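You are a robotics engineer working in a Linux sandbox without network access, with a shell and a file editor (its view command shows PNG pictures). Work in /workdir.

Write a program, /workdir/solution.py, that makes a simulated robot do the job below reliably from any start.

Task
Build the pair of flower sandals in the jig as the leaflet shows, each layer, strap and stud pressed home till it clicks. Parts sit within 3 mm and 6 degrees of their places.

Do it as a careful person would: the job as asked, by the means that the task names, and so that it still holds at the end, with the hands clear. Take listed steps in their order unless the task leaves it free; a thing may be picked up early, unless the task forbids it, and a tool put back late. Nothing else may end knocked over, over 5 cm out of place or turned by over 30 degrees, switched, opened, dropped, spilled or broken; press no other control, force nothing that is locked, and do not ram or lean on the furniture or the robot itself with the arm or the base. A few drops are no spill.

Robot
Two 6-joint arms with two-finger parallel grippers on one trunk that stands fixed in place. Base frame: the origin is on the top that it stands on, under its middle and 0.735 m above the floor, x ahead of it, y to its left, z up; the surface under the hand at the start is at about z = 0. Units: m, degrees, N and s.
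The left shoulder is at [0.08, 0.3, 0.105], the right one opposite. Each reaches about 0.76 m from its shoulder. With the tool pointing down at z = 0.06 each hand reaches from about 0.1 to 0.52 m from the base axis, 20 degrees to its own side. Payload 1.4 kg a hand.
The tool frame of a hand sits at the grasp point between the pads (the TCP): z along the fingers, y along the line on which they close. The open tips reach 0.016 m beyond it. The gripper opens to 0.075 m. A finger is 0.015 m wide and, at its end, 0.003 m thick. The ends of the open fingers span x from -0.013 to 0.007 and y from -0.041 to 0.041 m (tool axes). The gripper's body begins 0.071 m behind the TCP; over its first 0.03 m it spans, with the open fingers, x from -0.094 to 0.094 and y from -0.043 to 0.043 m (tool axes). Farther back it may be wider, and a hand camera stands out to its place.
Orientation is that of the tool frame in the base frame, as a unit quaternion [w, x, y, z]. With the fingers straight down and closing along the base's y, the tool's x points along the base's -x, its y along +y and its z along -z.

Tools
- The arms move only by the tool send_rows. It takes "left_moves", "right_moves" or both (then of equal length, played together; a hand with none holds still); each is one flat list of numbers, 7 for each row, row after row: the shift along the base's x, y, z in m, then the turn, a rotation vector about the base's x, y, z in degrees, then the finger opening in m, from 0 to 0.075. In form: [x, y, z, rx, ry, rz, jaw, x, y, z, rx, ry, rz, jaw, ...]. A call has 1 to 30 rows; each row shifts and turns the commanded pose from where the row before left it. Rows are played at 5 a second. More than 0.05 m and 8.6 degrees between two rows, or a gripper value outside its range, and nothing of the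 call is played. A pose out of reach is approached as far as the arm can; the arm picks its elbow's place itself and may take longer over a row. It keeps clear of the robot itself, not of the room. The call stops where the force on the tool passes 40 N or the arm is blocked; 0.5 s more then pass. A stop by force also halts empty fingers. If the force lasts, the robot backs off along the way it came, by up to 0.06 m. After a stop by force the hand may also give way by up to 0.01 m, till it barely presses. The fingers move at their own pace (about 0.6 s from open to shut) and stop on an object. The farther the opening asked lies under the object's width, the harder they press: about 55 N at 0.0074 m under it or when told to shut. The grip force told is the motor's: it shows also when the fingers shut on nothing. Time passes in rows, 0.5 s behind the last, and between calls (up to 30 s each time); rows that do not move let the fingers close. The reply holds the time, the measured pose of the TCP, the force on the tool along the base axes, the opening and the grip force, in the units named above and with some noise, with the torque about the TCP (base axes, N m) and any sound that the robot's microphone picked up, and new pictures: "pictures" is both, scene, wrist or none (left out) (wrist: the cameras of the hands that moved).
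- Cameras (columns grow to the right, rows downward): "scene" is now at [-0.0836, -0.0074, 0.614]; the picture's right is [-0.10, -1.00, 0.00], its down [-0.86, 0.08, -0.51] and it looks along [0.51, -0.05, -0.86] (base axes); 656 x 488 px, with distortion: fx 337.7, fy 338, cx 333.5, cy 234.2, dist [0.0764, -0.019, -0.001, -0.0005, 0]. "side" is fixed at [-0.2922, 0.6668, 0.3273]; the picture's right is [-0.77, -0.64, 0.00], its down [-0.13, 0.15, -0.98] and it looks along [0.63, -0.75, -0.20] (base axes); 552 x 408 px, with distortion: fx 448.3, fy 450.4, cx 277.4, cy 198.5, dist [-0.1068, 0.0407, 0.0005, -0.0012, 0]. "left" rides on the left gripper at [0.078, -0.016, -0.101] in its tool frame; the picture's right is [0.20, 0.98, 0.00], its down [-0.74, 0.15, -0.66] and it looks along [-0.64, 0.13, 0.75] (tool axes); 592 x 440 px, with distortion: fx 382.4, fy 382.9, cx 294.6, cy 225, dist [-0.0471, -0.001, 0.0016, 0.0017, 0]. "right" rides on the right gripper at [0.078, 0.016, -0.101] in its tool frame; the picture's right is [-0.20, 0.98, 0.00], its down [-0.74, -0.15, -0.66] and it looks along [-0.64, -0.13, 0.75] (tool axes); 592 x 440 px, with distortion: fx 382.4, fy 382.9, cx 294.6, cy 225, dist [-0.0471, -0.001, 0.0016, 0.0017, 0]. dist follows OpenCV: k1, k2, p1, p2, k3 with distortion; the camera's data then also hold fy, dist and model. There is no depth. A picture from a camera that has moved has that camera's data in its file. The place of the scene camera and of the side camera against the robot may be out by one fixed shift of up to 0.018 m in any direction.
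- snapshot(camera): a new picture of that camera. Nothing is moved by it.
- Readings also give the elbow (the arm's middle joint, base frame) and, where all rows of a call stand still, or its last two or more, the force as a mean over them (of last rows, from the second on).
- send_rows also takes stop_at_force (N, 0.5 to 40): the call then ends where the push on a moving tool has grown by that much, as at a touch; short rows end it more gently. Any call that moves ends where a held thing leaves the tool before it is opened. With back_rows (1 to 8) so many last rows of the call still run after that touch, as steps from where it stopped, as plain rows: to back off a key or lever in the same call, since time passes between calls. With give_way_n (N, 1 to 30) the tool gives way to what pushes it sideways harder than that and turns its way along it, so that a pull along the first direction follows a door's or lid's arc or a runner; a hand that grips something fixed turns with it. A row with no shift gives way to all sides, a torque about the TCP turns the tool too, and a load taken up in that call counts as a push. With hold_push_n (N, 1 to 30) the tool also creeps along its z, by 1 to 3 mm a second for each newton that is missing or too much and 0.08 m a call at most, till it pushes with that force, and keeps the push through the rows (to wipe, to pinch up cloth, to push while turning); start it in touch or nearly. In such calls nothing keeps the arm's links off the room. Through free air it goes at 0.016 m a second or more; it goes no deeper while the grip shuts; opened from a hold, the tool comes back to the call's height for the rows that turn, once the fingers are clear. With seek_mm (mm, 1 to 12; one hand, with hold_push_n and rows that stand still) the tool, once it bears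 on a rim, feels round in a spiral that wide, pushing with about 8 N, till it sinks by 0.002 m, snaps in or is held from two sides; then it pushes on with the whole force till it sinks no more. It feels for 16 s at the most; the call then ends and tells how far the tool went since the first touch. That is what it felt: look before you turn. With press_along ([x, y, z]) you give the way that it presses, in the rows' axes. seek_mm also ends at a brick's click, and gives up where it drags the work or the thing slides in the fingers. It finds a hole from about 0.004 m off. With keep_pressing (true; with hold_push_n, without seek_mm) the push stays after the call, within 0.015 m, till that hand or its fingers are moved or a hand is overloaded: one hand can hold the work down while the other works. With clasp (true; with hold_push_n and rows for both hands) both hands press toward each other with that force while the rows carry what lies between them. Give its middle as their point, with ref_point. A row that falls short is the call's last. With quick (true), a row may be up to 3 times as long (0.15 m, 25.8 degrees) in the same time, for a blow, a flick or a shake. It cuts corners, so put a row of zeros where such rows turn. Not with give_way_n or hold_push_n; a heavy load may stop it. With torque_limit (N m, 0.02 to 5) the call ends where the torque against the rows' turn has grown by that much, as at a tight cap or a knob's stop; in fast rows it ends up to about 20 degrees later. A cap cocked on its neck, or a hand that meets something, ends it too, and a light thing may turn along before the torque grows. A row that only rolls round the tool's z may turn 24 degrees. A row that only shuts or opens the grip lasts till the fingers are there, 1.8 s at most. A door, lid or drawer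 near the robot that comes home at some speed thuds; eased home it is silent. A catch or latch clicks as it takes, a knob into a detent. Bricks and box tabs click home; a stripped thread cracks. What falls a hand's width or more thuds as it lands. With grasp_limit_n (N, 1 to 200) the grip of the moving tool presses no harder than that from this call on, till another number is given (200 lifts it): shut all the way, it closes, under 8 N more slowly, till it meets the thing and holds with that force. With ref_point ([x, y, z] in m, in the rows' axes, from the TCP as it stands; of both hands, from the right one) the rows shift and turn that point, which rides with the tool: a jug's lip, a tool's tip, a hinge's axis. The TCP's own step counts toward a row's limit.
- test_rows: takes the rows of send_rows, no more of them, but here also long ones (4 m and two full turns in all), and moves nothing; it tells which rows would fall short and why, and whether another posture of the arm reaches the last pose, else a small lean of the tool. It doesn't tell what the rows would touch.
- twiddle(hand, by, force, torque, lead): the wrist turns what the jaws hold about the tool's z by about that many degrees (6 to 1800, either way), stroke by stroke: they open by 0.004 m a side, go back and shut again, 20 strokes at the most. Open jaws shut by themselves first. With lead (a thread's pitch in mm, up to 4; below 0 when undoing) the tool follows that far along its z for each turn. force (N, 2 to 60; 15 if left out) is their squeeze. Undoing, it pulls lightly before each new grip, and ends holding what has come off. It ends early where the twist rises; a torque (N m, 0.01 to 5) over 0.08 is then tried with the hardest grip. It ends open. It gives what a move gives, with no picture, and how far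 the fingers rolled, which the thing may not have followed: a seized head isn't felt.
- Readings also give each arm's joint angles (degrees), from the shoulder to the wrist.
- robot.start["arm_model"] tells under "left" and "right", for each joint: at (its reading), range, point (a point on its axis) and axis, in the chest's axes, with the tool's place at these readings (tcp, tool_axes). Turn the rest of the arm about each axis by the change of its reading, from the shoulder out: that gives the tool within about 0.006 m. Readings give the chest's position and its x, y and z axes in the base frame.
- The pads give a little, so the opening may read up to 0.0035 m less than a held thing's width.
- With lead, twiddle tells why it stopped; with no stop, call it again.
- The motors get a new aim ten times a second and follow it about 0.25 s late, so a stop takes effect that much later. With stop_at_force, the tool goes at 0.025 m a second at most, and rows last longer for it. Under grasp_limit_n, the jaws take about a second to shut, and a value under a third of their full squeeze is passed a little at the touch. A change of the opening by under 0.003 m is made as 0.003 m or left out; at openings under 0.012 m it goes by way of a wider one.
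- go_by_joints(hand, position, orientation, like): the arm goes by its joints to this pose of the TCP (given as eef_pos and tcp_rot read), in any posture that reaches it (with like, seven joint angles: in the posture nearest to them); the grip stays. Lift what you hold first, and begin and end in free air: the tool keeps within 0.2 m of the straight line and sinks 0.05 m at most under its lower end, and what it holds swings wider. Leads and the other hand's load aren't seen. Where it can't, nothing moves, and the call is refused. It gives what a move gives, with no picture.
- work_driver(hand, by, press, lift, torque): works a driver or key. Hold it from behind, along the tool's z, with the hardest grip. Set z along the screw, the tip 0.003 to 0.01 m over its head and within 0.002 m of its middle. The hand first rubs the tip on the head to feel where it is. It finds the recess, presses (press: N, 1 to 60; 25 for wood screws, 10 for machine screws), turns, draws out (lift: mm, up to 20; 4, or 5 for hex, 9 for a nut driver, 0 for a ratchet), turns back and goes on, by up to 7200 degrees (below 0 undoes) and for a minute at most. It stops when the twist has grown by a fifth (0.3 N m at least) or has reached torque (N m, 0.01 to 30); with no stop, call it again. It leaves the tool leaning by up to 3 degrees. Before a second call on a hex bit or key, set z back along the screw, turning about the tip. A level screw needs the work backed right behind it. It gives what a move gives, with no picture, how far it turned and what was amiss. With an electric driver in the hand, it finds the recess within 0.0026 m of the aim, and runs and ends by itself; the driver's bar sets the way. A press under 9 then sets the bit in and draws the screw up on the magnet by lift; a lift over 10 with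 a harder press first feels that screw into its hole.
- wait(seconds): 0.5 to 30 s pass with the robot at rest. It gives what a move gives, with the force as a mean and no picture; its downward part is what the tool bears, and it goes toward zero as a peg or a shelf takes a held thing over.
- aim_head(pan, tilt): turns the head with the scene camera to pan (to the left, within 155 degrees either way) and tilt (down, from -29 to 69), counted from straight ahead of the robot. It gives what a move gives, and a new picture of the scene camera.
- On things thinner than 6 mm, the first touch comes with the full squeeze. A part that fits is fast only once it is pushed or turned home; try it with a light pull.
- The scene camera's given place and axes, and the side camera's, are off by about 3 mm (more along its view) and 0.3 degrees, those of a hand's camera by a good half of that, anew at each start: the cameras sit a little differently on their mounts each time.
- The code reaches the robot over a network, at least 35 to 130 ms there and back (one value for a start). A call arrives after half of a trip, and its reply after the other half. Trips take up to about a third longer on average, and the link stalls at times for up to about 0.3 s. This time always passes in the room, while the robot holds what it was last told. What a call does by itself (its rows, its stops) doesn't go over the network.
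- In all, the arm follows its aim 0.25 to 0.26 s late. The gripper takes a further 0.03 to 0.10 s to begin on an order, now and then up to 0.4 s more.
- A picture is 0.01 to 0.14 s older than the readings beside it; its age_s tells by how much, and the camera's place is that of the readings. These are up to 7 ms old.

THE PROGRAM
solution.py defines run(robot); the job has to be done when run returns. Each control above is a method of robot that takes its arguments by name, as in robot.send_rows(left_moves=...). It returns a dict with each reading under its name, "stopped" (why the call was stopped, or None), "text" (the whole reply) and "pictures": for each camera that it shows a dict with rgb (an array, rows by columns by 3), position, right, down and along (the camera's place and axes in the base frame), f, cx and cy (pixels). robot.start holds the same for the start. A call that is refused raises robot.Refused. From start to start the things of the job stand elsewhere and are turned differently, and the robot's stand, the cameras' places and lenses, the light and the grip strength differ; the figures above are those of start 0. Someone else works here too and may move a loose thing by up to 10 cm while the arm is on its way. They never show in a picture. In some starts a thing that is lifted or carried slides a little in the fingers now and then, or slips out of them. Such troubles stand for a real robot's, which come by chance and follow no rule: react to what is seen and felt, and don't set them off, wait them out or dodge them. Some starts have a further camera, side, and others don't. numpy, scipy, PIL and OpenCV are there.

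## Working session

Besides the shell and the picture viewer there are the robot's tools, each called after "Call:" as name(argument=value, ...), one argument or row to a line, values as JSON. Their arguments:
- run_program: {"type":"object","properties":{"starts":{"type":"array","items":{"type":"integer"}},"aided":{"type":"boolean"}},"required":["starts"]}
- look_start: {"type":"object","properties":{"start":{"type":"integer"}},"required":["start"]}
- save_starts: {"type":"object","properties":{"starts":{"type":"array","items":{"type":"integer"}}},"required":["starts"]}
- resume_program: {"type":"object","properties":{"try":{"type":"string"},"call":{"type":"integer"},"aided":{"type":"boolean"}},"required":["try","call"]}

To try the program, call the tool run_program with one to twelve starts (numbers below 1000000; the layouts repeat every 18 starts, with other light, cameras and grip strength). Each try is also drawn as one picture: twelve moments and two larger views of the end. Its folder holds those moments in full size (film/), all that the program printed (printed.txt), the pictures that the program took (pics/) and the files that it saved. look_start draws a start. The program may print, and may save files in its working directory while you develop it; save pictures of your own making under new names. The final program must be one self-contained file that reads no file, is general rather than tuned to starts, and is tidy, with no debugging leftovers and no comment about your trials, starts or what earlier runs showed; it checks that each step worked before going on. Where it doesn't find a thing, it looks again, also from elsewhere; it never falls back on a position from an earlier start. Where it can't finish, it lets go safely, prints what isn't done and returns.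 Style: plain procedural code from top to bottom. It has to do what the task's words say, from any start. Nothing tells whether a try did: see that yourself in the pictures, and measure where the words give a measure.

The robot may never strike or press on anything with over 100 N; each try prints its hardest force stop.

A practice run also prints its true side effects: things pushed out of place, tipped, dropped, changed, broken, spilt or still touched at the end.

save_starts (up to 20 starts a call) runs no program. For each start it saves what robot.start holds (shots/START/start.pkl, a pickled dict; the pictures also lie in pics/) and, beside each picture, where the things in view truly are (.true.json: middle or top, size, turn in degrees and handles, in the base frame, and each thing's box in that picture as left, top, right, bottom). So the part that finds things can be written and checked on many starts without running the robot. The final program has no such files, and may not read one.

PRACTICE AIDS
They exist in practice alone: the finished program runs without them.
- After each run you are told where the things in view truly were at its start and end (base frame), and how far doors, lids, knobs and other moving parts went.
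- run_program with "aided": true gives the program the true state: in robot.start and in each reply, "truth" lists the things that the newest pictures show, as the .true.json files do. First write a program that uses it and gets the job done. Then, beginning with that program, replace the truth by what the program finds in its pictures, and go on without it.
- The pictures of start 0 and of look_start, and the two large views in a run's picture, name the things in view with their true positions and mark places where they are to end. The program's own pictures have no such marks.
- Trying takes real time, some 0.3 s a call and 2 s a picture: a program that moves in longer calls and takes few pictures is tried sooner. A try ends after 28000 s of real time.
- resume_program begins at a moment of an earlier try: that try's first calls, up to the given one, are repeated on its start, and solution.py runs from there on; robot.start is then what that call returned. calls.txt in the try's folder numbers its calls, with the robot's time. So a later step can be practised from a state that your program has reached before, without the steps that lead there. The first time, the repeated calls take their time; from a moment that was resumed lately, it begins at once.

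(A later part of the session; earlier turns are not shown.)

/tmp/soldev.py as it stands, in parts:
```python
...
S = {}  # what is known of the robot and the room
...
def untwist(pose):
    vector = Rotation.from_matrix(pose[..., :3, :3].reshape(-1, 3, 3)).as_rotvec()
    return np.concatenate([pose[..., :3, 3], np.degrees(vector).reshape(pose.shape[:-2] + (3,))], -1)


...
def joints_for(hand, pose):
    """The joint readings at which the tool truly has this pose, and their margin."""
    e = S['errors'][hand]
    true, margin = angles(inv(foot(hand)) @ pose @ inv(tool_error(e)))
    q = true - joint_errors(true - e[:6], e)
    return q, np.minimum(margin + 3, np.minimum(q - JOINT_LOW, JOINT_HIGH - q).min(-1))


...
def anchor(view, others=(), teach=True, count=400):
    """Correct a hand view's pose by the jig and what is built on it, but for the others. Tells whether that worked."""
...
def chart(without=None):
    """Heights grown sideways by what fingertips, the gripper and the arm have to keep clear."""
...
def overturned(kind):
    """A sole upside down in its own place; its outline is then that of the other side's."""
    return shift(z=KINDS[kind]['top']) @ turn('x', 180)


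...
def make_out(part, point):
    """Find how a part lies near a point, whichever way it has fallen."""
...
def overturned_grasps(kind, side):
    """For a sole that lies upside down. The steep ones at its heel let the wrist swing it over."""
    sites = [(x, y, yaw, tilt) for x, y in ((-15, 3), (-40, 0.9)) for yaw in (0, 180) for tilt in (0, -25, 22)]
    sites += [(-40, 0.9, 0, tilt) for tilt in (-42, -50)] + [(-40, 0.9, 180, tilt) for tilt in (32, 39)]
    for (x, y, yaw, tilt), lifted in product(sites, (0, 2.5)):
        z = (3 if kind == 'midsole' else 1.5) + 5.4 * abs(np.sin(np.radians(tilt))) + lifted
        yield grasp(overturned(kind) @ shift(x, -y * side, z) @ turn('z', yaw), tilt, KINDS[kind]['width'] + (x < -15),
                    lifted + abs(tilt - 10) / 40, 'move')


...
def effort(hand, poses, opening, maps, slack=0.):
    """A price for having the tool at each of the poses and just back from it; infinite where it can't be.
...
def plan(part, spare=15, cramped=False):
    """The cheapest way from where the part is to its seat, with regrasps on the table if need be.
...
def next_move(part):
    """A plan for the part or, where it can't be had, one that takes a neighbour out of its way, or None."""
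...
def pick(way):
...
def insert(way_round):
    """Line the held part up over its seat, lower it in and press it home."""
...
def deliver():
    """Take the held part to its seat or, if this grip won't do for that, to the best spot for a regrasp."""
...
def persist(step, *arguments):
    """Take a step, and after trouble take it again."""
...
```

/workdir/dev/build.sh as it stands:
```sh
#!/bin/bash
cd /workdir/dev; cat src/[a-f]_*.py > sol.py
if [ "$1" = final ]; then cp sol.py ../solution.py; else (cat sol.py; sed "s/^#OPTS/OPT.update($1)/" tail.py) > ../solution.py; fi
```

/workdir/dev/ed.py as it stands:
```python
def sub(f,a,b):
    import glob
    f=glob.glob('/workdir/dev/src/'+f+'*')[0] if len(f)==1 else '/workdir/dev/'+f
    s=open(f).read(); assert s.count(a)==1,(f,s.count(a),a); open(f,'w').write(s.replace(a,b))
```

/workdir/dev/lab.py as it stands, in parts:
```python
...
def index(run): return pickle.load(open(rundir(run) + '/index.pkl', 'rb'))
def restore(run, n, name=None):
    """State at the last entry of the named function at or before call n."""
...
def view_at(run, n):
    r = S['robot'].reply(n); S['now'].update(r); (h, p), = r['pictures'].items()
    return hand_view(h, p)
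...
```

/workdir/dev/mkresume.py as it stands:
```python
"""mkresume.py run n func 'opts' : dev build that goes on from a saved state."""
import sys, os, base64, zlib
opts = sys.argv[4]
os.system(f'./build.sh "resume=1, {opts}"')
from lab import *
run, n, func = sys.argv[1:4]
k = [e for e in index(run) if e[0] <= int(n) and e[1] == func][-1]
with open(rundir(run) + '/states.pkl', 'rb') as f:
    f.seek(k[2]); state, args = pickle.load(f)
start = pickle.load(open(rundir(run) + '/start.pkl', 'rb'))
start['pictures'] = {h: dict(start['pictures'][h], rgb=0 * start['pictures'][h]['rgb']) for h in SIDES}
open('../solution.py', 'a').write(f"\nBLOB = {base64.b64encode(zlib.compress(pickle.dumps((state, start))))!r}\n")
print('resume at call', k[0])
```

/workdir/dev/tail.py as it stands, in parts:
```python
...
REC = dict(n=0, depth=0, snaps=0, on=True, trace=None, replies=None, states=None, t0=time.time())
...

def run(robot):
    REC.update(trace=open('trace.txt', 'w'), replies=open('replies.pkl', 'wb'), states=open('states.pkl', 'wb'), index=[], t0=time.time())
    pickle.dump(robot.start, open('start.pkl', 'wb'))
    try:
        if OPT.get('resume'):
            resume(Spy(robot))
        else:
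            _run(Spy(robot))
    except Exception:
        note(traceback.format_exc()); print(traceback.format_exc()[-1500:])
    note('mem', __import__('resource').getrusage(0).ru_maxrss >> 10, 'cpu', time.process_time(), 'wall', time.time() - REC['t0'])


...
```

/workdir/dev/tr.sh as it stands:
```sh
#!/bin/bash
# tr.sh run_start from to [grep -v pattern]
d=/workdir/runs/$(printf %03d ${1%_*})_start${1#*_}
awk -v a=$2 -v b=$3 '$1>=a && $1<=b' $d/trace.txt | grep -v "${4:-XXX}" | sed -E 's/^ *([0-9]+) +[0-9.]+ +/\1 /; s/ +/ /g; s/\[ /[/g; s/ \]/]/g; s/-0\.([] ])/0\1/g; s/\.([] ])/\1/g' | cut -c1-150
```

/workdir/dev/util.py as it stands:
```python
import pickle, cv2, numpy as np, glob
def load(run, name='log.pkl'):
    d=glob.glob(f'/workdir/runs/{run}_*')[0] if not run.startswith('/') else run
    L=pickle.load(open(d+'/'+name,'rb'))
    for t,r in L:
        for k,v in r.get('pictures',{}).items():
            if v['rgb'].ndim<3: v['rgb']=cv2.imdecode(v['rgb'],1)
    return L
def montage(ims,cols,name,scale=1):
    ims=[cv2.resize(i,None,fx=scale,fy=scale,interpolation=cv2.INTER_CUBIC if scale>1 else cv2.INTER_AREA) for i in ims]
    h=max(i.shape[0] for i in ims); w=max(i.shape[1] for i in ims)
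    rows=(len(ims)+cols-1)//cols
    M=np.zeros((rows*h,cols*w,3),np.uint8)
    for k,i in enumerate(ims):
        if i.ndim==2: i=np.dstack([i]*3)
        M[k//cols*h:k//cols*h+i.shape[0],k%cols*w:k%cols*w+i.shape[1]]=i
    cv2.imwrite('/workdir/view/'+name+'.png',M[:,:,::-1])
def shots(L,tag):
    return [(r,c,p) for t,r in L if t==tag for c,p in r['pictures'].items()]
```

```bash
cd /workdir/dev && cat > q40.py <<'E'
import lab
from lab import *
for n0,n1 in ((348,355),(362,368)):
    a=restore('27_44',n0,'make_out'); R=S['robot'].R
    ns=[n for n in range(n0+1,n1+1) if R[n][1].get('pictures')=='wrist']
    def vr(point,distance,others=()):
        vs=[view_at('27_44',n) for n in ns]
        for v in vs: anchor(v,others,teach=False)
        return vs
    lab.views_round=vr
    part=[p for p in S['parts'] if p['name']==a[0]['name']][0]
    lab.make_out(part,a[1])
    if not part['lost']:
        w=lab.next_move(part)
        if w:
            print('to_go', np.sort(w['to_go'])[:5], np.isfinite(w['to_go']).sum())
            poses=w['release']@w['grip']
            price=effort(w['hand'],poses,w['opening'],chart(part),1.5)+np.minimum(w['to_go'],50); price[:1]=np.inf
            b=np.argmin(price); print(price[b], untwist(w['release'][b]), untwist(w['rest'][b]), joints_for(w['hand'],poses[b]), joints_for(w['hand'],part['pose']@w['grip']))
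E
python q40.py
```

```text
 348  654.4 make_out right footbed [ 108.4 -197.7    0. ]
 348  672.5   guess 0.3 0.45 [ 107.  -199.3   -0.3   -0.1    0.1  -60.1]
 348  672.5   guess 0.3 0.45 [ 106.8 -199.5    0.    -0.1   -0.2  -60.3]
 348  672.5   guess 0.3 0.22 [ 124.7 -240.1   -1.7    0.2    0.5  106.5]
 348  672.5   guess 8 0.45 [ 107.5 -198.9   -1.3    0.8    0.9  -59.3]
 348  672.5   guess 8 0.40 [ 103.  -201.7    1.5   -0.5   -1.9  -65.4]
 348  672.5   guess 8 0.25 [ 125.4 -243.9   -0.3    5.    -0.5  107.8]
 348  672.5   guess 8 0.78 [ 106.1 -199.9    6.8  155.9  -89.8   -0.1]
 348  672.5   guess 8 0.78 [ 106.1 -199.8    6.9  155.9  -89.8   -0.1]
 348  672.5   guess 8 0.56 [ 107.2 -199.3   13.3 -153.8   88.9   -3.8]
 348  672.5 made out [ 106.1 -199.9    7.1  155.9  -89.8   -0.1] tilt 180 level False truth [ 412. -240.    4.] yaw -60.0 tilt 180 z [0.0, 0.007] | mine [ 403.6 -239.9    7.1] 13s
 348  672.5 plan right footbed right grip [-45.2  -0.9 -11.5 175.7  -0.  -39. ] seating False 6.8s
to_go [0.  4.1 4.1 4.1 4.1] 1849
5.2439991284019065 [ -11.2 -219.4   72.8   16.8   68.6  -23.9] [ -55.5 -196.4    0.     0.     0.   -27.5] (array([ 66.3,   9.8, 155.5,  48.7,  82. , -53.9]), np.float64(6.0163430158116284)) (array([ 21.5,  17.3, 108.6,  49.9,  22.8,  81.9]), np.float64(36.05287186180172))
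 362  693.8 make_out right footbed [ 107.5 -198.     0. ]
 362  708.8   guess 0.3 0.47 [ 107.4 -200.    -0.    -0.3    0.2  -60.2]
 362  708.8   guess 0.3 0.43 [ 104.7 -201.5    0.5    0.    -0.6  -63.9]
 362  708.8   guess 0.3 0.26 [ 126.5 -243.9   -1.6   -0.4   -0.3  105.4]
 362  708.8   guess 0.3 0.20 [ 100.9 -211.6   16.8    0.4   -0.1  115.7]
 362  708.8   guess 0.3 0.15 [  83.2 -283.6   21.9   -0.    -0.4  -65.2]
 362  708.8   guess 8 0.47 [ 108.1 -199.5   -0.9    0.3    0.9  -59.3]
 362  708.8   guess 8 0.42 [ 103.2 -203.     2.1   -1.3   -2.1  -66.3]
 362  708.8   guess 8 0.26 [ 128.6 -247.3   -2.6    1.4   -2.3  106.4]
 362  708.8   guess 8 0.20 [ 102.3 -207.6   23.4   -3.8  -38.7  112.9]
 362  708.8   guess 8 0.15 [  80.  -280.8   25.5  -13.6   22.6  -60.2]
 362  708.8   guess 8 0.84 [ 106.8 -200.7    6.9  155.7  -89.9    0.3]
 362  708.8   guess 8 0.84 [ 106.7 -200.6    7.   155.8  -89.9    0.2]
 362  708.8   guess 8 0.84 [ 106.4 -202.4    8.2  155.6  -90.    -0.1]
 362  708.8   guess 8 0.19 [  94.1 -227.4   37.6  155.7  -64.4  -27.4]
 362  708.8   guess 8 0.21 [  69.7 -251.     5.4  141.6 -103.   -11.2]
 362  708.8 made out [ 106.4 -202.4    7.1  155.6  -90.    -0.1] tilt 180 level False truth [ 412. -240.    4.] yaw -60.0 tilt 180 z [0.0, 0.007] | mine [ 403.9 -242.4    7.1] 14s
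 362  708.8 plan right footbed right grip [ -47.2   -0.9  -12.8    0.  -158.     0. ] seating False 5.5s
to_go [0.  4.1 4.1 4.1 4.1] 1858
4.278934276278705 [ 193.8 -156.2   72.8  -15.9   68.7   22.7] [ 148.9 -178.2    0.     0.     0.    26. ] (array([  3.4,   4.7, 152.6, -66.1, -23.5,   0.2]), np.float64(21.93418783655055)) (array([ 34. ,  20.9, 111.1,  49.3,  20.4, -84.2]), np.float64(33.767638394162816))
```

```bash
cd /workdir/dev && python mkresume.py 27_44 331 fit_part "parts=8"
```

```text
resume at call 331
```

Call:
resume_program(
  try="027_start44",
  call=331,
  aided=true,
)

```text
start 44: the program ran to its end; ended at 861 s after 103 calls; force stops 0; side effects: none; picture: runs/028_start44/film.png
truly, at the start (base frame, m): left tread sole middle [0.159, 0.084, 0.007], turned 45.0 degrees; heel cushion middle [0.437, 0.206, 0.007], turned 36.0 degrees; strap flower middle [0.504, -0.048, 0.003], turned 170.0 degrees; right tread sole middle [0.141, -0.137, 0.007], turned 147.0 degrees; heel cushion middle [0.589, -0.354, 0.007], turned -109.0 degrees; strap flower middle [0.478, -0.102, 0.003], turned -92.0 degrees; left midsole middle [0.465, 0.13, 0.009], turned 0.0 degrees; left footbed middle [0.321, 0.278, 0.016], turned -23.0 degrees; left toe strap middle [0.297, 0.123, 0.011], turned 176.0 degrees; left instep strap middle [0.549, 0.198, 0.011], turned -85.0 degrees; flower stud middle [0.51, 0.005, 0.006], turned 153.0 degrees; right midsole middle [0.437, -0.213, 0.009], turned 0.0 degrees; right footbed middle [0.203, -0.337, 0.016], turned 14.0 degrees; right toe strap middle [0.373, -0.298, 0.011], turned 21.0 degrees; right instep strap middle [0.482, -0.298, 0.011], turned 166.0 degrees; flower stud middle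 [0.45, 0.015, 0.006], turned 46.0 degrees
truly, at the end (base frame, m): left tread sole middle [0.306, 0.006, 0.021], turned -1.0 degrees; heel cushion middle [0.257, 0.007, 0.036], turned 77.0 degrees; strap flower middle [0.504, -0.048, 0.003], turned 170.0 degrees; right tread sole middle [0.306, -0.086, 0.021], turned 0.0 degrees; heel cushion middle [0.257, -0.086, 0.036], turned 57.0 degrees; strap flower middle [0.478, -0.102, 0.003], turned -92.0 degrees; left midsole middle [0.306, 0.006, 0.031], turned -1.0 degrees; left footbed middle [0.306, 0.006, 0.039], turned -2.0 degrees; left toe strap middle [0.297, 0.123, 0.011], turned 176.0 degrees; left instep strap middle [0.549, 0.198, 0.011], turned -85.0 degrees; flower stud middle [0.51, 0.005, 0.006], turned 153.0 degrees; right midsole middle [0.306, -0.086, 0.031], turned 0.0 degrees; right footbed middle [0.306, -0.086, 0.039], turned 0.0 degrees; right toe strap middle [0.376, -0.302, 0.011], turned 21.0 degrees; right instep strap middle [0.505, -0.309, 0.011], turned 153.0 degrees; flower stud middle [0.45, 0.015, 0.006], turned 46.0 degrees
the fingers missed the right footbed
the right footbed is not where it was
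```

```bash
cd /workdir/dev && bash tr.sh 28_44 0 380 "guess" | head -130
```

```text
0 fit_part right footbed
0 search right footbed
0 make_out right footbed [-42.1 -159.5 25]
1 travel right [0 -25 62 70 0 0] 0.1s
2 travel left [-49.3 17.7 95.4 31.5 39.3 -72.4] 0.2s
5 travel left [-75.8 33.2 57.9 62.4 -11.2 -78.2] 0.1s
7 travel left [-62.2 28.7 56.6 70.4 6 102.2] 0.1s
8 made out LOST truth [412 -240 4] yaw -60.0 tilt 180 z [0.0, 0.007] | mine [255.4 -199.5 125.1] 13s
8 survey array(30, 3)
9 travel left [0 -25 62 70 0 0] 0.1s
10 travel right [20.9 -25.4 111.3 79.4 -8.3 105.7] 0.2s
12 fit footbed 1 q=0.54 n=167 [0.9 -1.5 -0.9 0.4 0.3 0]
12 fit footbed 1 q=0.12 n=211 [-8.9 -0.7 1 0 0 2.2]
12 fit footbed 1 q=0.20 n=215 [-2.2 -2 -0.2 0 -0.2 0.8]
12 fit footbed 1 q=0.11 n=205 [-1.4 0.2 0.2 0 0 -0.5]
12 fit footbed 1 q=0.07 n=258 [-1.6 -1.1 0.3 0 0 0.3]
12 fit footbed 1 q=0.24 n=252 [-0.5 7.6 -1.4 0 0.1 0.6]
12 fit footbed 1 q=0.96 n=169 [1.5 -1.6 -0.4 -0.1 0.1 0.2]
12 fit footbed 1 q=0.19 n=221 [0.5 -3 0.8 -0.1 0 1.3]
12 fit footbed 1 q=0.14 n=222 [-7.1 -2.4 0.9 0 0 1.5]
12 fit footbed 1 q=0.18 n=233 [-2.8 -0.3 -0.1 -0.1 -0.1 1]
12 fit footbed 1 q=0.17 n=251 [1.2 0.1 0.2 0 0 -0.7]
12 fit footbed 1 q=0.13 n=221 [-2 -0.9 0.3 0 0 -3]
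12 fit footbed 1 q=0.23 n=179 [1.4 -3.1 0.6 0 0 -1.1]
12 fit footbed 1 q=0.09 n=258 [1.3 -2.3 0.5 0 0 -1.5]
12 fit footbed 1 q=0.05 n=262 [-2.3 -2.9 0.9 0 0 3.3]
12 fit footbed 1 q=0.23 n=124 [2.2 -3.3 -0.4 0 0 -5.2]
12 fit footbed 1 q=0.11 n=193 [1.6 -2.1 -0.2 0 0 2.6]
12 fit footbed 1 q=0.18 n=169 [2.2 -4.1 0.6 0.1 0.1 -3.5]
12 fit footbed 1 q=0.12 n=226 [-2.9 -0.2 0.4 0 0 -2.1]
12 fit footbed 1 q=0.15 n=252 [1 3.7 -0.6 0 0.1 -0.7]
12 fit footbed 1 q=0.08 n=264 [-1.1 -0.3 0 0 0 1.3]
12 fit footbed 1 q=0.06 n=244 [3.6 -2 0.9 0 0 0.1]
12 make_out right footbed [106.5 -199.1 0]
13 travel right [44.1 4.1 113.8 62.1 38 -17.2] 0.1s
15 travel right [-5.9 14.8 86.9 78.6 -16.5 -105.1] 0.1s
18 travel right [6.1 16.3 80 79.6 -7 107.6] 0.1s
19 made out [106.7 -199.5 7.2 -156 89.6 0.2] tilt 180 level False truth [412 -240 4] yaw -60.0 tilt 180 z [0.0, 0.007] | mine [404.2 -239.5 7.2] 9s
19 plan right footbed right grip [-47.2 -0.9 -12.8 0 -158 0] seating False 3.8s
19 pick right footbed right grip [-47.2 -0.9 -12.8 0 -158 0] seating False
20 fingers 68 -> 67.7 0.1
22 travel right [35.4 17.8 106.6 57 20.2 -83.1] 0.1s
23 go [-0.8 0.2 0.5 0.2 0.1 -0.3] z 54.6 F [-0.9 -0.5 0.7]
24 fit footbed 1 q=0.88 n=113 [-0.5 -0.3 -0.2 -0.1 -0.1 0.1]
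24 located [106.3 -199.8 7 -156.1 89.5 -0.1] truth [412 -240 4] yaw -60.0 tilt 180 z [0.0, 0.007] | mine [403.8 -239.8 7]
25 go [1 0.3 -0.2 0.1 -0.2 -0.1] z 33.6 F [0.4 1 0.8]
26 fit footbed 1 q=0.89 n=111 [0.5 -2 0.3 -0.3 0.5 -0.4]
26 located [106.8 -201.8 7.4 155.5 -89.8 -0.3] truth [412 -240 4] yaw -60.0 tilt 180 z [0.0, 0.007] | mine [404.3 -241.8 7.4]
27 go [-0.5 -0.5 -1.1 -0.2 0.3 0] z 23.1 F [-0.1 -0.4 1]
30 go [-0.3 0.3 -0.7 -0.1 0 0.1] z 20.1 F [-2.3 -0.2 11.6]
31 fingers 0 -> 0.0 29.4
31 TROUBLE pick the fingers missed the right footbed
31 back_off
32 fingers 14 -> 13.7 0.1
34 go [0.9 -1 1.7 -0.3 -0.1 0] z 47.8 F [-0.7 -0.5 -1.6]
34 fit_part right footbed
34 plan right footbed right grip [-45.2 -0.9 -11.5 175.7 0 -39] seating False 3.8s
34 pick right footbed right grip [-45.2 -0.9 -11.5 175.7 0 -39] seating False
35 fingers 68 -> 67.9 0.1
36 travel right [22.4 15.1 103.1 58.4 23 83.1] 0.1s
37 go [0 0.2 0.8 0.1 -0.2 -0.2] z 52.9 F [-1.8 0.6 -0.6]
38 fit footbed 1 q=0.37 n=166 [16.4 -7.9 4.9 0.7 -1.6 -0.3]
38 TROUBLE locate the right footbed is not where it was
38 back_off
39 fit_part right footbed
39 search right footbed
39 make_out right footbed [106.8 -201.8 1.5]
40 travel right [29.8 1.9 109.4 60.6 23.4 -63.7] 0.1s
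42 travel right [21.1 13.4 92.1 70.6 13.9 102.3] 0.1s
45 travel right [-2.1 14.5 91.4 73.5 -15.4 -108.6] 0.1s
46 made out [130.3 -220 7.2 155.1 -90.9 -0.3] tilt 180 level False truth [436 -260 4] yaw -61.0 tilt 180 z [0.0, 0.007] | mine [427.8 -260 7.2] 11s
46 plan right footbed right grip [-47.2 -0.9 -10.3 0 -158 0] seating False 3.7s
46 pick right footbed right grip [-47.2 -0.9 -10.3 0 -158 0] seating False
47 fingers 68 -> 67.9 0.1
48 travel right [30.4 20.3 104 56 20.4 -87.5] 0.1s
49 go [0.2 0.3 0.8 0.3 0 -0.1] z 51.9 F [-2.5 -1.8 -0.5]
50 fit footbed 1 q=0.88 n=112 [0.2 -0.5 0.1 0.2 -0.3 0.2]
50 located [130.5 -220.5 7.3 -155.3 90.8 0.1] truth [436 -260 4] yaw -61.0 tilt 180 z [0.0, 0.007] | mine [428 -260.5 7.3]
51 go [-0.4 0.6 0.5 0.2 0.3 0.4] z 31.4 F [1.7 1.8 -0.2]
52 fit footbed 1 q=0.92 n=112 [0.2 -1.3 0.1 -0.1 -0.2 -0.1]
52 located [130.7 -221.9 7.4 -155.2 91 -0.3] truth [436 -260 4] yaw -61.0 tilt 180 z [0.0, 0.007] | mine [428.2 -261.9 7.4]
53 go [0.5 0.1 -1.1 0.1 0 0.3] z 20.6 F [-1.3 0.3 0.3]
55 go [0 -0.2 0.2 0.1 0.2 -0.2] z 17.6 F [0.6 3.1 3.4]
56 fingers 0 -> 50.4 32.4
57 go [-0.8 0.1 0.2 0 0.1 0.1] z 49.4 F [2.7 1.7 -0.5]
58 fit footbed 1 q=0.91 n=99 [0.4 0.2 -0.1 0.2 0.1 -0.5]
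58 deliver
58 put_down [171 -166.7 72.8 7.2 69.7 -10.3] [122.1 -156.4 0 0 0 -11.8]
60 travel right [29.3 -4 150.2 -54 40 4.2] 0.1s
61 fit footbed 1 q=0.90 n=100 [0.2 0.2 0.1 0.2 0.1 -0.5]
62 go [0.1 0.3 1.1 0.4 -0.2 0.1] z 121.8 F [-0.3 0.8 -0.7]
63 fit footbed 1 q=0.90 n=100 [0.3 0.2 0.1 0.2 0 -0.6]
64 go [0 -0.1 -0.1 0.1 0.2 -0.2] z 113.9 F [-0.4 -0.3 0.5]
65 fingers 68 -> 68.4 0.0
66 go [-0.9 -0.6 -0.5 0 0.3 -0.2] z 139.3 F [1.8 0.9 -0.7]
66 search right footbed
66 make_out right footbed [122.1 -156.4 0]
67 travel right [21 19.2 78.4 78.7 2.6 52] 0.1s
70 travel right [-2.3 9.9 88 75.8 -16.3 -108] 0.1s
73 travel right [-7.4 25.8 80.1 78.6 -31.7 89.1] 0.1s
74 made out [115.1 -170.1 0.2 0.3 0 -4.7] tilt 0 level True truth [420 -211 4] yaw -5.0 tilt 0 z [0.0, 0.007] | mine [412.6 -210.1 0.2] 11s
74 plan right footbed right grip [-13.5 -3 17 0 0 0] seating True 1.2s
74 pick right footbed right grip [-13.5 -3 17 0 0 0] seating True
75 fingers 67 -> 66.5 0.0
76 travel right [11.6 29.2 84.4 66.2 -1.9 17.7] 0.1s
77 go [0.3 -0.7 -0.1 0.3 0 -0.2] z 52.2 F [0.4 -0.9 1.1]
78 fit footbed 1 q=0.96 n=209 [-0.1 -0.5 -0.1 -0.1 -0.2 0.2]
78 located [114.9 -170.6 0.1 0.2 -0.1 -4.5] truth [420 -211 4] yaw -5.0 tilt 0 z [0.0, 0.007] | mine [412.4 -210.6 0.2]
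79 go [0 0.5 0.7 -0.1 0.1 0] z 31.0 F [-4.9 -0.5 -0.4]
80 fit footbed 1 q=0.91 n=216 [0.1 -1.4 -0.1 -0.1 -0.2 -0.2]
80 located [115 -172 0.1 0.2 -0.2 -4.7] truth [420 -211 4] yaw -5.0 tilt 0 z [0.0, 0.007] | mine [412.5 -212 0.2]
81 go [-0.7 0.2 -0.6 0 0.1 -0.2] z 20.0 F [0.2 -0.6 0.2]
82 go [-0.3 -0.2 -0.3 0 0.1 -0.2] z 17.0 F [-0.8 -0.5 0.6]
83 fingers 0 -> 50.9 32.5
84 go [-0.3 0.6 0.9 0 0 0] z 48.5 F [1.6 -0.6 -0.4]
85 fit footbed 1 q=0.77 n=147 [-0.3 -0.3 -0.8 -0.6 -0.5 -0.2]
85 deliver
85 seat [0 0 0 0 0 0]
85 insert [0 0 0 0 0 0]
86 travel right [37.2 17.1 94.4 68.9 -1.9 39.1] 0.1s
87 go [-0.4 -0.6 -0.4 -0.1 -0.2 0.1] z 72.2 F [1.1 0.5 -0.1]
88 fit footbed 1 q=0.85 n=149 [-0.3 -0.3 -0.7 0.1 0.1 -0.2]
88 fit jig 8 q=0.80 n=345 [-0.2 0.4 0.5 -0.1 0 0]
88 fit tread 3 q=0.32 n=44 [0.3 0.5 0 0 0 -0.3]
88 aim [0.2 -1.1 -21.3 0.6 -0.9 0] slip [0.3 -0.3 0.7 -0.1 0.1 0.2]
90 go [-0.2 0.2 -0.4 -0.1 0.2 0.2] z 61.3 F [0.3 0.1 0.4]
91 fit footbed 1 q=0.89 n=150 [-0.4 -0.4 -0.6 0.1 0.2 -0.2]
91 fit jig 8 q=0.77 n=336 [-0.5 0.5 0.5 -0.2 0 0]
91 fit tread 3 q=0.50 n=46 [0.2 0.2 0 0 0 -0.1]
91 aim [-0.2 0 -10.1 0 0.1 0.2] slip [0.4 -0.3 0.5 -0.1 0.2 0.2]
```

View /workdir/runs/028_start44/film.png

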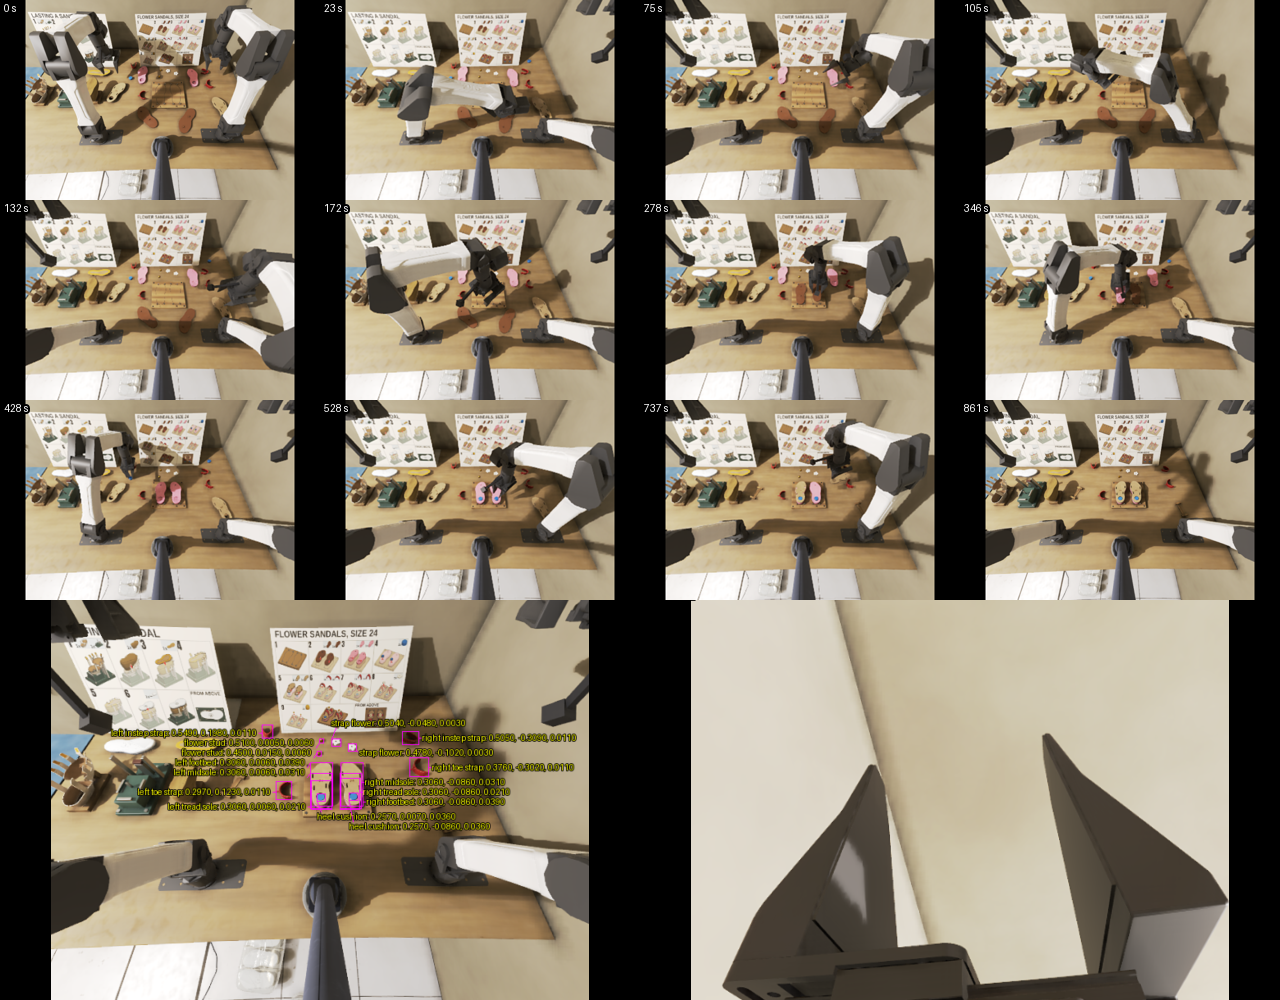

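```bash
cd /workdir/dev && python - <<'E'
from ed import sub
sub('e',"in product(sites, (0, 2.5)):","in product(sites, (0, 1, 2.5)):")
t=open('tail.py').read()
t=t.replace("def run(robot):\n    REC","""def flip(part):
    fake = dict(part, side=-part['side'], pose=part['pose'] @ overturned(part['kind']), fallen=False)
    part['lost'] = True
    S['parts'].append(fake)
    while fake['pose'][2, 2] < 0:
        pick(plan(fake)); deliver()
    S['parts'].pop()
    part.update(pose=fake['pose'] @ overturned(part['kind']), fallen=True)
    persist(search, part)


def run(robot):
    REC""",1)
open('tail.py','w').write(t)
E
python - <<'E'
import sys; sys.path.insert(0,'/workdir/dev')
import os; os.chdir('/workdir/dev')
from lab import *
for r in ('27_41','27_42','27_43','27_45','27_57'):
    print(r,[(e[0]) for e in index(r) if e[1]=='fit_part'])
E
python mkresume.py 27_41 120 fit_part "parts=4" 
```

```text
27_41 [80, 109, 146, 187, 217, 267, 305, 339, 369, 435, 509, 579, 649, 688, 718, 775]
27_42 [70, 99, 134, 162, 191, 220, 246, 285, 317, 386, 450, 517, 563, 589, 632, 665]
27_43 [78, 112, 166, 201, 231, 268, 298, 332, 363, 402, 410, 445, 512, 569, 646, 671, 700, 740, 746]
27_45 [77, 105, 133, 163, 199, 228, 266, 296, 347, 413, 489, 557, 604, 629, 656, 692]
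27_57 [72, 119, 150, 180, 212, 255, 283, 312, 344, 418, 471, 519, 596, 667, 696, 723, 750]
resume at call 109
```

```bash
cd /workdir/dev && python mkresume.py 27_41 80 fit_part "parts=4, do='flip(S[\"parts\"][0]); flip(S[\"parts\"][3])'"; grep -n "^OPT.update" ../solution.py
```

```text
resume at call 80
2003:OPT.update(resume=1, parts=4, do='flip(S[parts][0]); flip(S[parts][3])')
```

```bash
cd /workdir/dev && sed -i 's/flip(S\[parts\]\[0\]); flip(S\[parts\]\[3\])/flip(S["parts"][0]); flip(S["parts"][3])/' ../solution.py; grep -n "^OPT.update" ../solution.py
```

```text
2003:OPT.update(resume=1, parts=4, do='flip(S["parts"][0]); flip(S["parts"][3])')
```

Call:
resume_program(
  try="027_start41",
  call=80,
  aided=true,
)

```text
start 41: the program ran to its end; ended at 677 s after 245 calls; force stops 0; side effects: none; picture: runs/029_start41/film.png
truly, at the start (base frame, m): left tread sole middle [0.247, 0.131, 0.007], turned 1.0 degrees; heel cushion middle [0.593, 0.253, 0.007], turned 130.0 degrees; strap flower middle [0.478, 0.061, 0.003], turned -164.0 degrees; right tread sole middle [0.233, -0.197, 0.007], turned -14.0 degrees; heel cushion middle [0.45, -0.326, 0.007], turned -107.0 degrees; strap flower middle [0.461, -0.004, 0.003], turned -106.0 degrees; left midsole middle [0.443, 0.131, 0.009], turned 0.0 degrees; left footbed middle [0.256, 0.252, 0.016], turned 17.0 degrees; left toe strap middle [0.45, 0.229, 0.011], turned 167.0 degrees; left instep strap middle [0.499, 0.301, 0.011], turned -2.0 degrees; flower stud middle [0.477, -0.126, 0.006], turned -166.0 degrees; right midsole middle [0.451, -0.206, 0.009], turned 1.0 degrees; right footbed middle [0.334, -0.321, 0.016], turned -11.0 degrees; right toe strap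 middle [0.601, -0.405, 0.011], turned -127.0 degrees; right instep strap middle [0.542, -0.295, 0.011], turned -123.0 degrees; flower stud middle [0.51, -0.124, 0.006], turned 3.0 degrees
truly, at the end (base frame, m): left tread sole middle [0.305, 0.005, 0.021], turned 0.0 degrees; heel cushion middle [0.593, 0.253, 0.007], turned 130.0 degrees; strap flower middle [0.478, 0.061, 0.003], turned -164.0 degrees; right tread sole middle [0.306, -0.086, 0.021], turned 0.0 degrees; heel cushion middle [0.45, -0.326, 0.007], turned -107.0 degrees; strap flower middle [0.461, -0.004, 0.003], turned -106.0 degrees; left midsole middle [0.305, 0.005, 0.031], turned -1.0 degrees; left footbed middle [0.256, 0.252, 0.016], turned 17.0 degrees; left toe strap middle [0.45, 0.229, 0.011], turned 167.0 degrees; left instep strap middle [0.499, 0.301, 0.011], turned -2.0 degrees; flower stud middle [0.477, -0.126, 0.006], turned -166.0 degrees; right midsole middle [0.306, -0.086, 0.031], turned -1.0 degrees; right footbed middle [0.334, -0.321, 0.016], turned -11.0 degrees; right toe strap middle [0.601, -0.405, 0.011], turned -127.0 degrees; right instep strap middle [0.542, -0.295, 0.011], turned -123.0 degrees; flower stud middle [0.51, -0.124, 0.006], turned 3.0 degrees
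```

```bash
cd /workdir/dev && bash tr.sh 29_41 0 380 "guess\|fit \|go \|travel\|aim\|push\|located\|fingers [1-9]" | head -90
```

```text
0 plan left tread left grip [-47.2 -0.9 -9.7 0 -158 0] seating False 3.3s
0 pick left tread left grip [-47.2 -0.9 -9.7 0 -158 0] seating False
9 fingers 0 -> 46.5 35.0
11 deliver
11 put_down [-119 -376.4 72.8 65.4 46.6 -93.4] [-102.7 -329.2 0 0 0 -109]
20 search left tread
20 make_out left tread [-102.7 -329.2 1.5]
27 made out [-120.6 -332.8 17.1 -119.4 134.6 0.1] tilt 180 level False truth [185 -374 7] yaw -97.0 tilt 180 z [0.0, 0.014] | mine [176.9 -372.8 17.1]
27 plan right midsole right grip [-49.3 0.9 -6.7 168 0 -64.5] seating False 3.0s
27 pick right midsole right grip [-49.3 0.9 -6.7 168 0 -64.5] seating False
39 fingers 0 -> 31.4 34.5
41 deliver
41 put_down [183.3 -208.7 72.8 34.1 64 -48.7] [155.5 -167.3 0 0 0 -56]
48 search right midsole
48 make_out right midsole [155.5 -167.3 2.5]
57 made out [155.2 -164.8 14.5 157.2 -85.9 2.1] tilt 178 level False truth [461 -204 7] yaw -57.0 tilt 178 z [-0.004, 0.018] | mine [452.7 -204.8 14.5
57 fit_part left tread
57 plan left tread right grip [-47.2 0.9 -9.7 0 -158 0] seating False 3.2s
57 pick left tread right grip [-47.2 0.9 -9.7 0 -158 0] seating False
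68 fingers 0 -> 46.5 36.7
70 deliver
70 put_down [12.2 181.4 72.8 -14.5 68.9 20.7] [-33.6 161.3 0 0 0 23.7]
80 search left tread
80 make_out left tread [-33.6 161.3 0]
88 made out [-36 178.3 0.5 -0.3 -0.4 27.7] tilt 1 level True truth [269 138 7] yaw 28.0 tilt 0 z [0.0, 0.014] | mine [261.5 138.3 0.5] 11s
88 plan left tread left grip [-13.5 3 17 0 0 0] seating True 0.8s
88 pick left tread left grip [-13.5 3 17 0 0 0] seating True
98 fingers 0 -> 49.2 34.1
100 deliver
100 seat [0 0 0 0 0 0]
100 insert [0 0 0 0 0 0]
121 inspect True clicked False truth [305 5 21] yaw 0.0 tilt 0 z [0.014, 0.028] | mine [298.5 4.4 14]
121 fit_part right tread
121 plan right tread right grip [-13.5 -3 17 0 0 0] seating True 1.1s
121 pick right tread right grip [-13.5 -3 17 0 0 0] seating True
133 fingers 0 -> 48.5 33.1
135 deliver
135 seat [0 0 0 0 0 0]
135 insert [0 0 0 0 0 0]
157 inspect True clicked False truth [305 -86 21] yaw -1.0 tilt 0 z [0.014, 0.028] | mine [297.8 -85.8 14]
157 fit_part left midsole
157 plan left midsole left grip [-13.5 3 18.5 0 0 0] seating True 0.9s
157 pick left midsole left grip [-13.5 3 18.5 0 0 0] seating True
167 fingers 0 -> 37.2 37.3
169 deliver
169 seat [0 0 0 0 0 0]
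169 insert [0 0 0 0 0 0]
183 !! None snap 
186 inspect True clicked True truth [305 5 31] yaw -1.0 tilt 0 z [0.022, 0.039] | mine [297.2 4 22]
186 fit_part right midsole
186 plan right midsole right grip [-47.2 -0.9 -6.4 0 -158 0] seating False 8.0s
186 pick right midsole right grip [-47.2 -0.9 -6.4 0 -158 0] seating False
196 fingers 0 -> 33.8 22.8
198 deliver
198 put_down [149.1 -191.3 72.8 15.1 68.9 -21.5] [103.8 -170.5 0 0 0 -24.7]
206 search right midsole
206 make_out right midsole [103.8 -170.5 0]
213 made out [97 -179.9 0.1 0.1 -0.1 -18.8] tilt 0 level True truth [402 -219 9] yaw -19.0 tilt 0 z [0.0, 0.017] | mine [394.5 -219.9 0.1] 20s
213 plan right midsole right grip [-13.5 -3 18.5 0 0 0] seating True 1.5s
213 pick right midsole right grip [-13.5 -3 18.5 0 0 0] seating True
222 fingers 0 -> 35.9 33.1
224 deliver
224 seat [0 0 0 0 0 0]
224 insert [0 0 0 0 0 0]
241 !! None snap 
244 inspect True clicked True truth [306 -86 31] yaw -1.0 tilt 0 z [0.022, 0.039] | mine [297.6 -86.4 22]
244 stand_down
245 mem 460 cpu 92.086793622 wall 473.0360281467438
```

```bash
cd /workdir/dev && for r in 27_43 27_45 27_57; do echo == $r; bash tr.sh $r 0 2000 | grep "TROUBLE\|!! stop" ; done; bash tr.sh 27_43 363 446 "guess\|fit " | head -90
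```

```text
== 27_43
399 !! stopped in row 2 (left hand): the force on the tool changed by as much as was asked; the commanded pose now lies on the row's line, as far alon
400 !! stopped in row 2 (left hand): the force on the tool changed by as much as was asked; the commanded pose now lies on the row's line, as far alon
401 !! stopped in row 2 (left hand): the force on the tool changed by as much as was asked; the commanded pose now lies on the row's line, as far alon
401 TROUBLE put_down something is in the way of the left toe strap
407 !! stopped in row 2 (left hand): the force on the tool changed by as much as was asked; the commanded pose now lies on the row's line, as far alon
408 !! stopped in row 2 (left hand): the force on the tool changed by as much as was asked; the commanded pose now lies on the row's line, as far alon
409 !! stopped in row 2 (left hand): the force on the tool changed by as much as was asked; the commanded pose now lies on the row's line, as far alon
409 TROUBLE put_down something is in the way of the left toe strap
745 TROUBLE locate the right stud is not where it was
== 27_45
306 !! stopped in row 1 (right hand): the force on the tool passed its limit at 40 N (the readings are from after the stop); the commanded pose is now
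== 27_57
416 TROUBLE seat the left toe strap does not click
363 inspect True clicked True truth [304 -86 39] yaw 0.0 tilt 0 z [0.035, 0.042] | mine [305.8 -85.5 35]
363 fit_part left toe strap
363 plan left toe strap left grip [15.5 0 0.5 0 90 0] seating False 1.2s
363 pick left toe strap left grip [15.5 0 0.5 0 90 0] seating False
364 fingers 69 -> 69.9 0.1
365 travel right [0 -25 62 70 0 0] 0.1s
366 travel left [-11.9 -7.7 126.8 58.3 -6.1 35.6] 0.1s
367 go [0.3 -0.6 0.8 0 -0.1 0] z 62.0 F [0.1 1 0.5]
368 located [-35.2 341.3 11.8 -32.3 -87.8 -42.7] truth [258 313 11] yaw -147.0 tilt 91 z [-0.007, 0.03] | mine [272.3 301.3 11.7]
369 go [-0.3 1.1 0.2 -0.2 -0.2 0.2] z 41.2 F [0 0.6 0.7]
370 located [-35.3 341.3 12.3 -32.5 -87.8 -42.9] truth [258 313 11] yaw -147.0 tilt 91 z [-0.007, 0.03] | mine [272.2 301.3 11.7]
371 go [0 -0.3 1 -0.2 0.3 -0.1] z 30.6 F [0.6 -0.5 1.5]
372 go [-0.4 -0.4 0.1 0.2 -0.3 0.3] z 27.6 F [-2.4 -0.8 -0.6]
373 fingers 0 -> 54.2 35.9
374 go [-0.2 -0.7 1.7 0 0 -0.1] z 59.4 F [-0.6 -1.2 -2.2]
375 deliver
375 put_down [-93.3 202.7 12.6 19.7 -88.7 8.3] [-93.3 202.7 11.8 19.7 -88.7 8.3]
376 travel left [-35.7 -0.4 120.8 66.6 -5.4 -53.7] 0.1s
378 go [0.8 0.5 1.3 -0.1 0.1 0] z 36.1 F [-1.3 2 0.4]
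380 go [0.2 0.1 -0.6 0.1 -0.1 -0.1] z 27.8 F [-0.5 -0.5 0.1]
381 fingers 69 -> 69.2 0.1
382 go [-1 0 0.7 0 0 0] z 62.9 F [0.4 0.1 -1.2]
382 plan left toe strap left grip [14.3 0 11.7 0 41 0] seating False 1.6s
382 pick left toe strap left grip [14.3 0 11.7 0 41 0] seating False
382 fingers 69 -> 69.2 0.1
383 travel left [-76.6 -8.1 134.1 67.2 -49.7 -96.7] 0.1s
384 go [0 -0.2 0.4 -0.1 -0.1 0.1] z 57.5 F [0.6 -0.4 0.2]
385 located [-91.3 204.6 11.5 20.8 -88.6 8.8] truth [196 157 11] yaw -81.0 tilt 91 z [-0.007, 0.03] | mine [216.2 164.6 11.8]
386 go [-0.1 -0.4 0.3 0.3 0.2 -0.1] z 38.1 F [-0.7 0.7 0]
387 located [-91.7 204.2 11.5 20.8 -88.7 8.9] truth [196 157 11] yaw -81.0 tilt 91 z [-0.007, 0.03] | mine [215.8 164.2 11.8]
388 go [0 0.8 -0.3 0.4 -0.1 -0.3] z 28.2 F [-1.3 -0.7 0.6]
391 go [-0.1 0.2 -0.1 0 -0.1 -0.1] z 25.5 F [-0.4 0.9 0.7]
392 fingers 0 -> 54.1 35.8
393 go [-0.3 0.4 -0.2 -0.1 0 0] z 58.0 F [0.2 -0.5 -0.6]
394 deliver
394 put_down [0.2 348.3 7.6 -3.8 -2.7 -108.2] [0.2 348.3 6 0 0 -108.3]
395 travel left [-33.6 6.7 130.7 55.4 -36.7 70.9] 0.4s
397 go [-0.5 -0.7 0.3 0 0.1 -0.2] z 27.3 F [-0.9 -0.3 0]
399 !! stopped in row 2 (left hand): the force on the tool changed by as much as was asked; the commanded pose now lies on the row's line, as far alon
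400 !! stopped in row 2 (left hand): the force on the tool changed by as much as was asked; the commanded pose now lies on the row's line, as far alon
401 !! stopped in row 2 (left hand): the force on the tool changed by as much as was asked; the commanded pose now lies on the row's line, as far alon
401 go [0.4 -0.8 -5.4 -0.7 -0.7 0.5] z 19.0 F [0.9 -0.6 0.6]
401 TROUBLE put_down something is in the way of the left toe strap
401 back_off
402 go [-1.5 -0.5 0.2 0.2 0.4 0] z 48.0 F [-0.5 -0.2 -0.9]
402 fit_part left toe strap
402 deliver
402 put_down [-31.8 183.7 7.6 -5.1 -1.5 -146.6] [-31.8 183.7 6 0 0 -146.7]
403 travel left [-68.3 8.5 128.2 53.6 -37 75.5] 0.1s
405 go [-0.6 0.2 1 -0.1 0.1 -0.1] z 28.0 F [-1 1.2 1.2]
407 !! stopped in row 2 (left hand): the force on the tool changed by as much as was asked; the commanded pose now lies on the row's line, as far alon
408 !! stopped in row 2 (left hand): the force on the tool changed by as much as was asked; the commanded pose now lies on the row's line, as far alon
409 !! stopped in row 2 (left hand): the force on the tool changed by as much as was asked; the commanded pose now lies on the row's line, as far alon
409 go [-0.4 -0.1 -6.3 0.3 1 -0.2] z 19.2 F [-0.9 1.3 1]
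409 TROUBLE put_down something is in the way of the left toe strap
409 back_off
410 go [-1.3 0.1 0.8 -0.2 -0.1 0] z 49.1 F [-0.7 -0.3 -0.8]
410 fit_part left toe strap
410 deliver
410 put_down [-22.6 206.4 7.6 2.7 -3.4 77] [-22.6 206.4 6 0 0 77.1]
412 travel left [2.1 10.3 127.1 55.7 35.4 -71.6] 0.1s
414 go [0.8 0.7 0.6 0.1 0 -0.1] z 27.7 F [-0.3 0.6 1.2]
416 go [-0.3 0.3 -0.1 0.1 0 -0.2] z 19.7 F [-0.6 0 1.6]
417 fingers 69 -> 69.2 0.1
418 go [-0.9 0.2 0.3 -0.1 0 -0.2] z 52.5 F [-0.7 -1.2 -1]
418 plan left toe strap left grip [1.5 0 19 0 0 0] seating True 1.7s
418 pick left toe strap left grip [1.5 0 19 0 0 0] seating True
418 fingers 69 -> 69.2 0.0
419 travel left [-20.8 -1.2 121.1 62 -0.6 -98.2] 0.1s
420 go [0.7 -0.3 0.3 -0.1 -0.3 0.2] z 60.0 F [-1.5 -0.5 -0.3]
421 located [-22.5 205.2 5.3 0 0.1 77.1] truth [283 165 24] yaw 77.0 tilt 0 z [0.0, 0.048] | mine [285 165.2 6]
422 go [-0.4 1.5 -0.5 0.1 0.3 -0.1] z 38.3 F [-0.2 1 0.5]
423 located [-22.4 205.5 5.2 0 0 76.7] truth [283 165 24] yaw 77.0 tilt 0 z [0.0, 0.048] | mine [285.1 165.5 6]
424 go [-0.1 0.3 0.4 -0.2 0.1 -0.3] z 27.2 F [1.3 -0.5 1.1]
426 go [0.6 0.3 0 0.1 0.1 0.2] z 24.2 F [2.1 -0.5 -0.6]
427 fingers 0 -> 53.0 34.9
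428 go [-0.4 0.2 0.6 0 0 0] z 56.2 F [-0.6 0.9 -0.9]
429 deliver
429 seat [0 0 0 0 0 0]
429 insert [0 0 0 0 0 0]
430 travel left [-42.6 39.5 59.3 82.9 -0.2 -41.4] 0.1s
431 go [-0.3 -0.1 -0.6 0.2 0.1 0.1] z 80.5 F [1.6 -2.2 1.4]
432 aim [-0.8 0 -19.3 0 0.9 -0.5] slip [1.3 0.3 -0.3 0.4 -0.7 0.5]
433 go [0 -0.4 0 -0.2 0 -0.2] z 70.6 F [1 -0.5 0.1]
434 aim [0.9 0.2 -9.5 0 0.1 0.1] slip [0.9 0.2 0.2 0.2 -0.7 0.4]
435 go [0 0.6 0.7 0 0.1 0.3] z 68.6 F [-2.2 0.8 -1.3]
436 go [-0.2 0.1 0.2 0 0.1 0.3] z 67.4 F [0.3 -0.3 0.7]
437 go [0.3 0.2 0.2 0 0.2 0] z 66.1 F [3.2 -2.7 2.6]
438 go [-0.5 0.2 -0.6 0 -0.2 -0.1] z 64.6 F [-0.3 1.1 -0.1]
439 push 5 [28 45.1 61.3] F [1.4 -1.1 6.7] w 53.0
```

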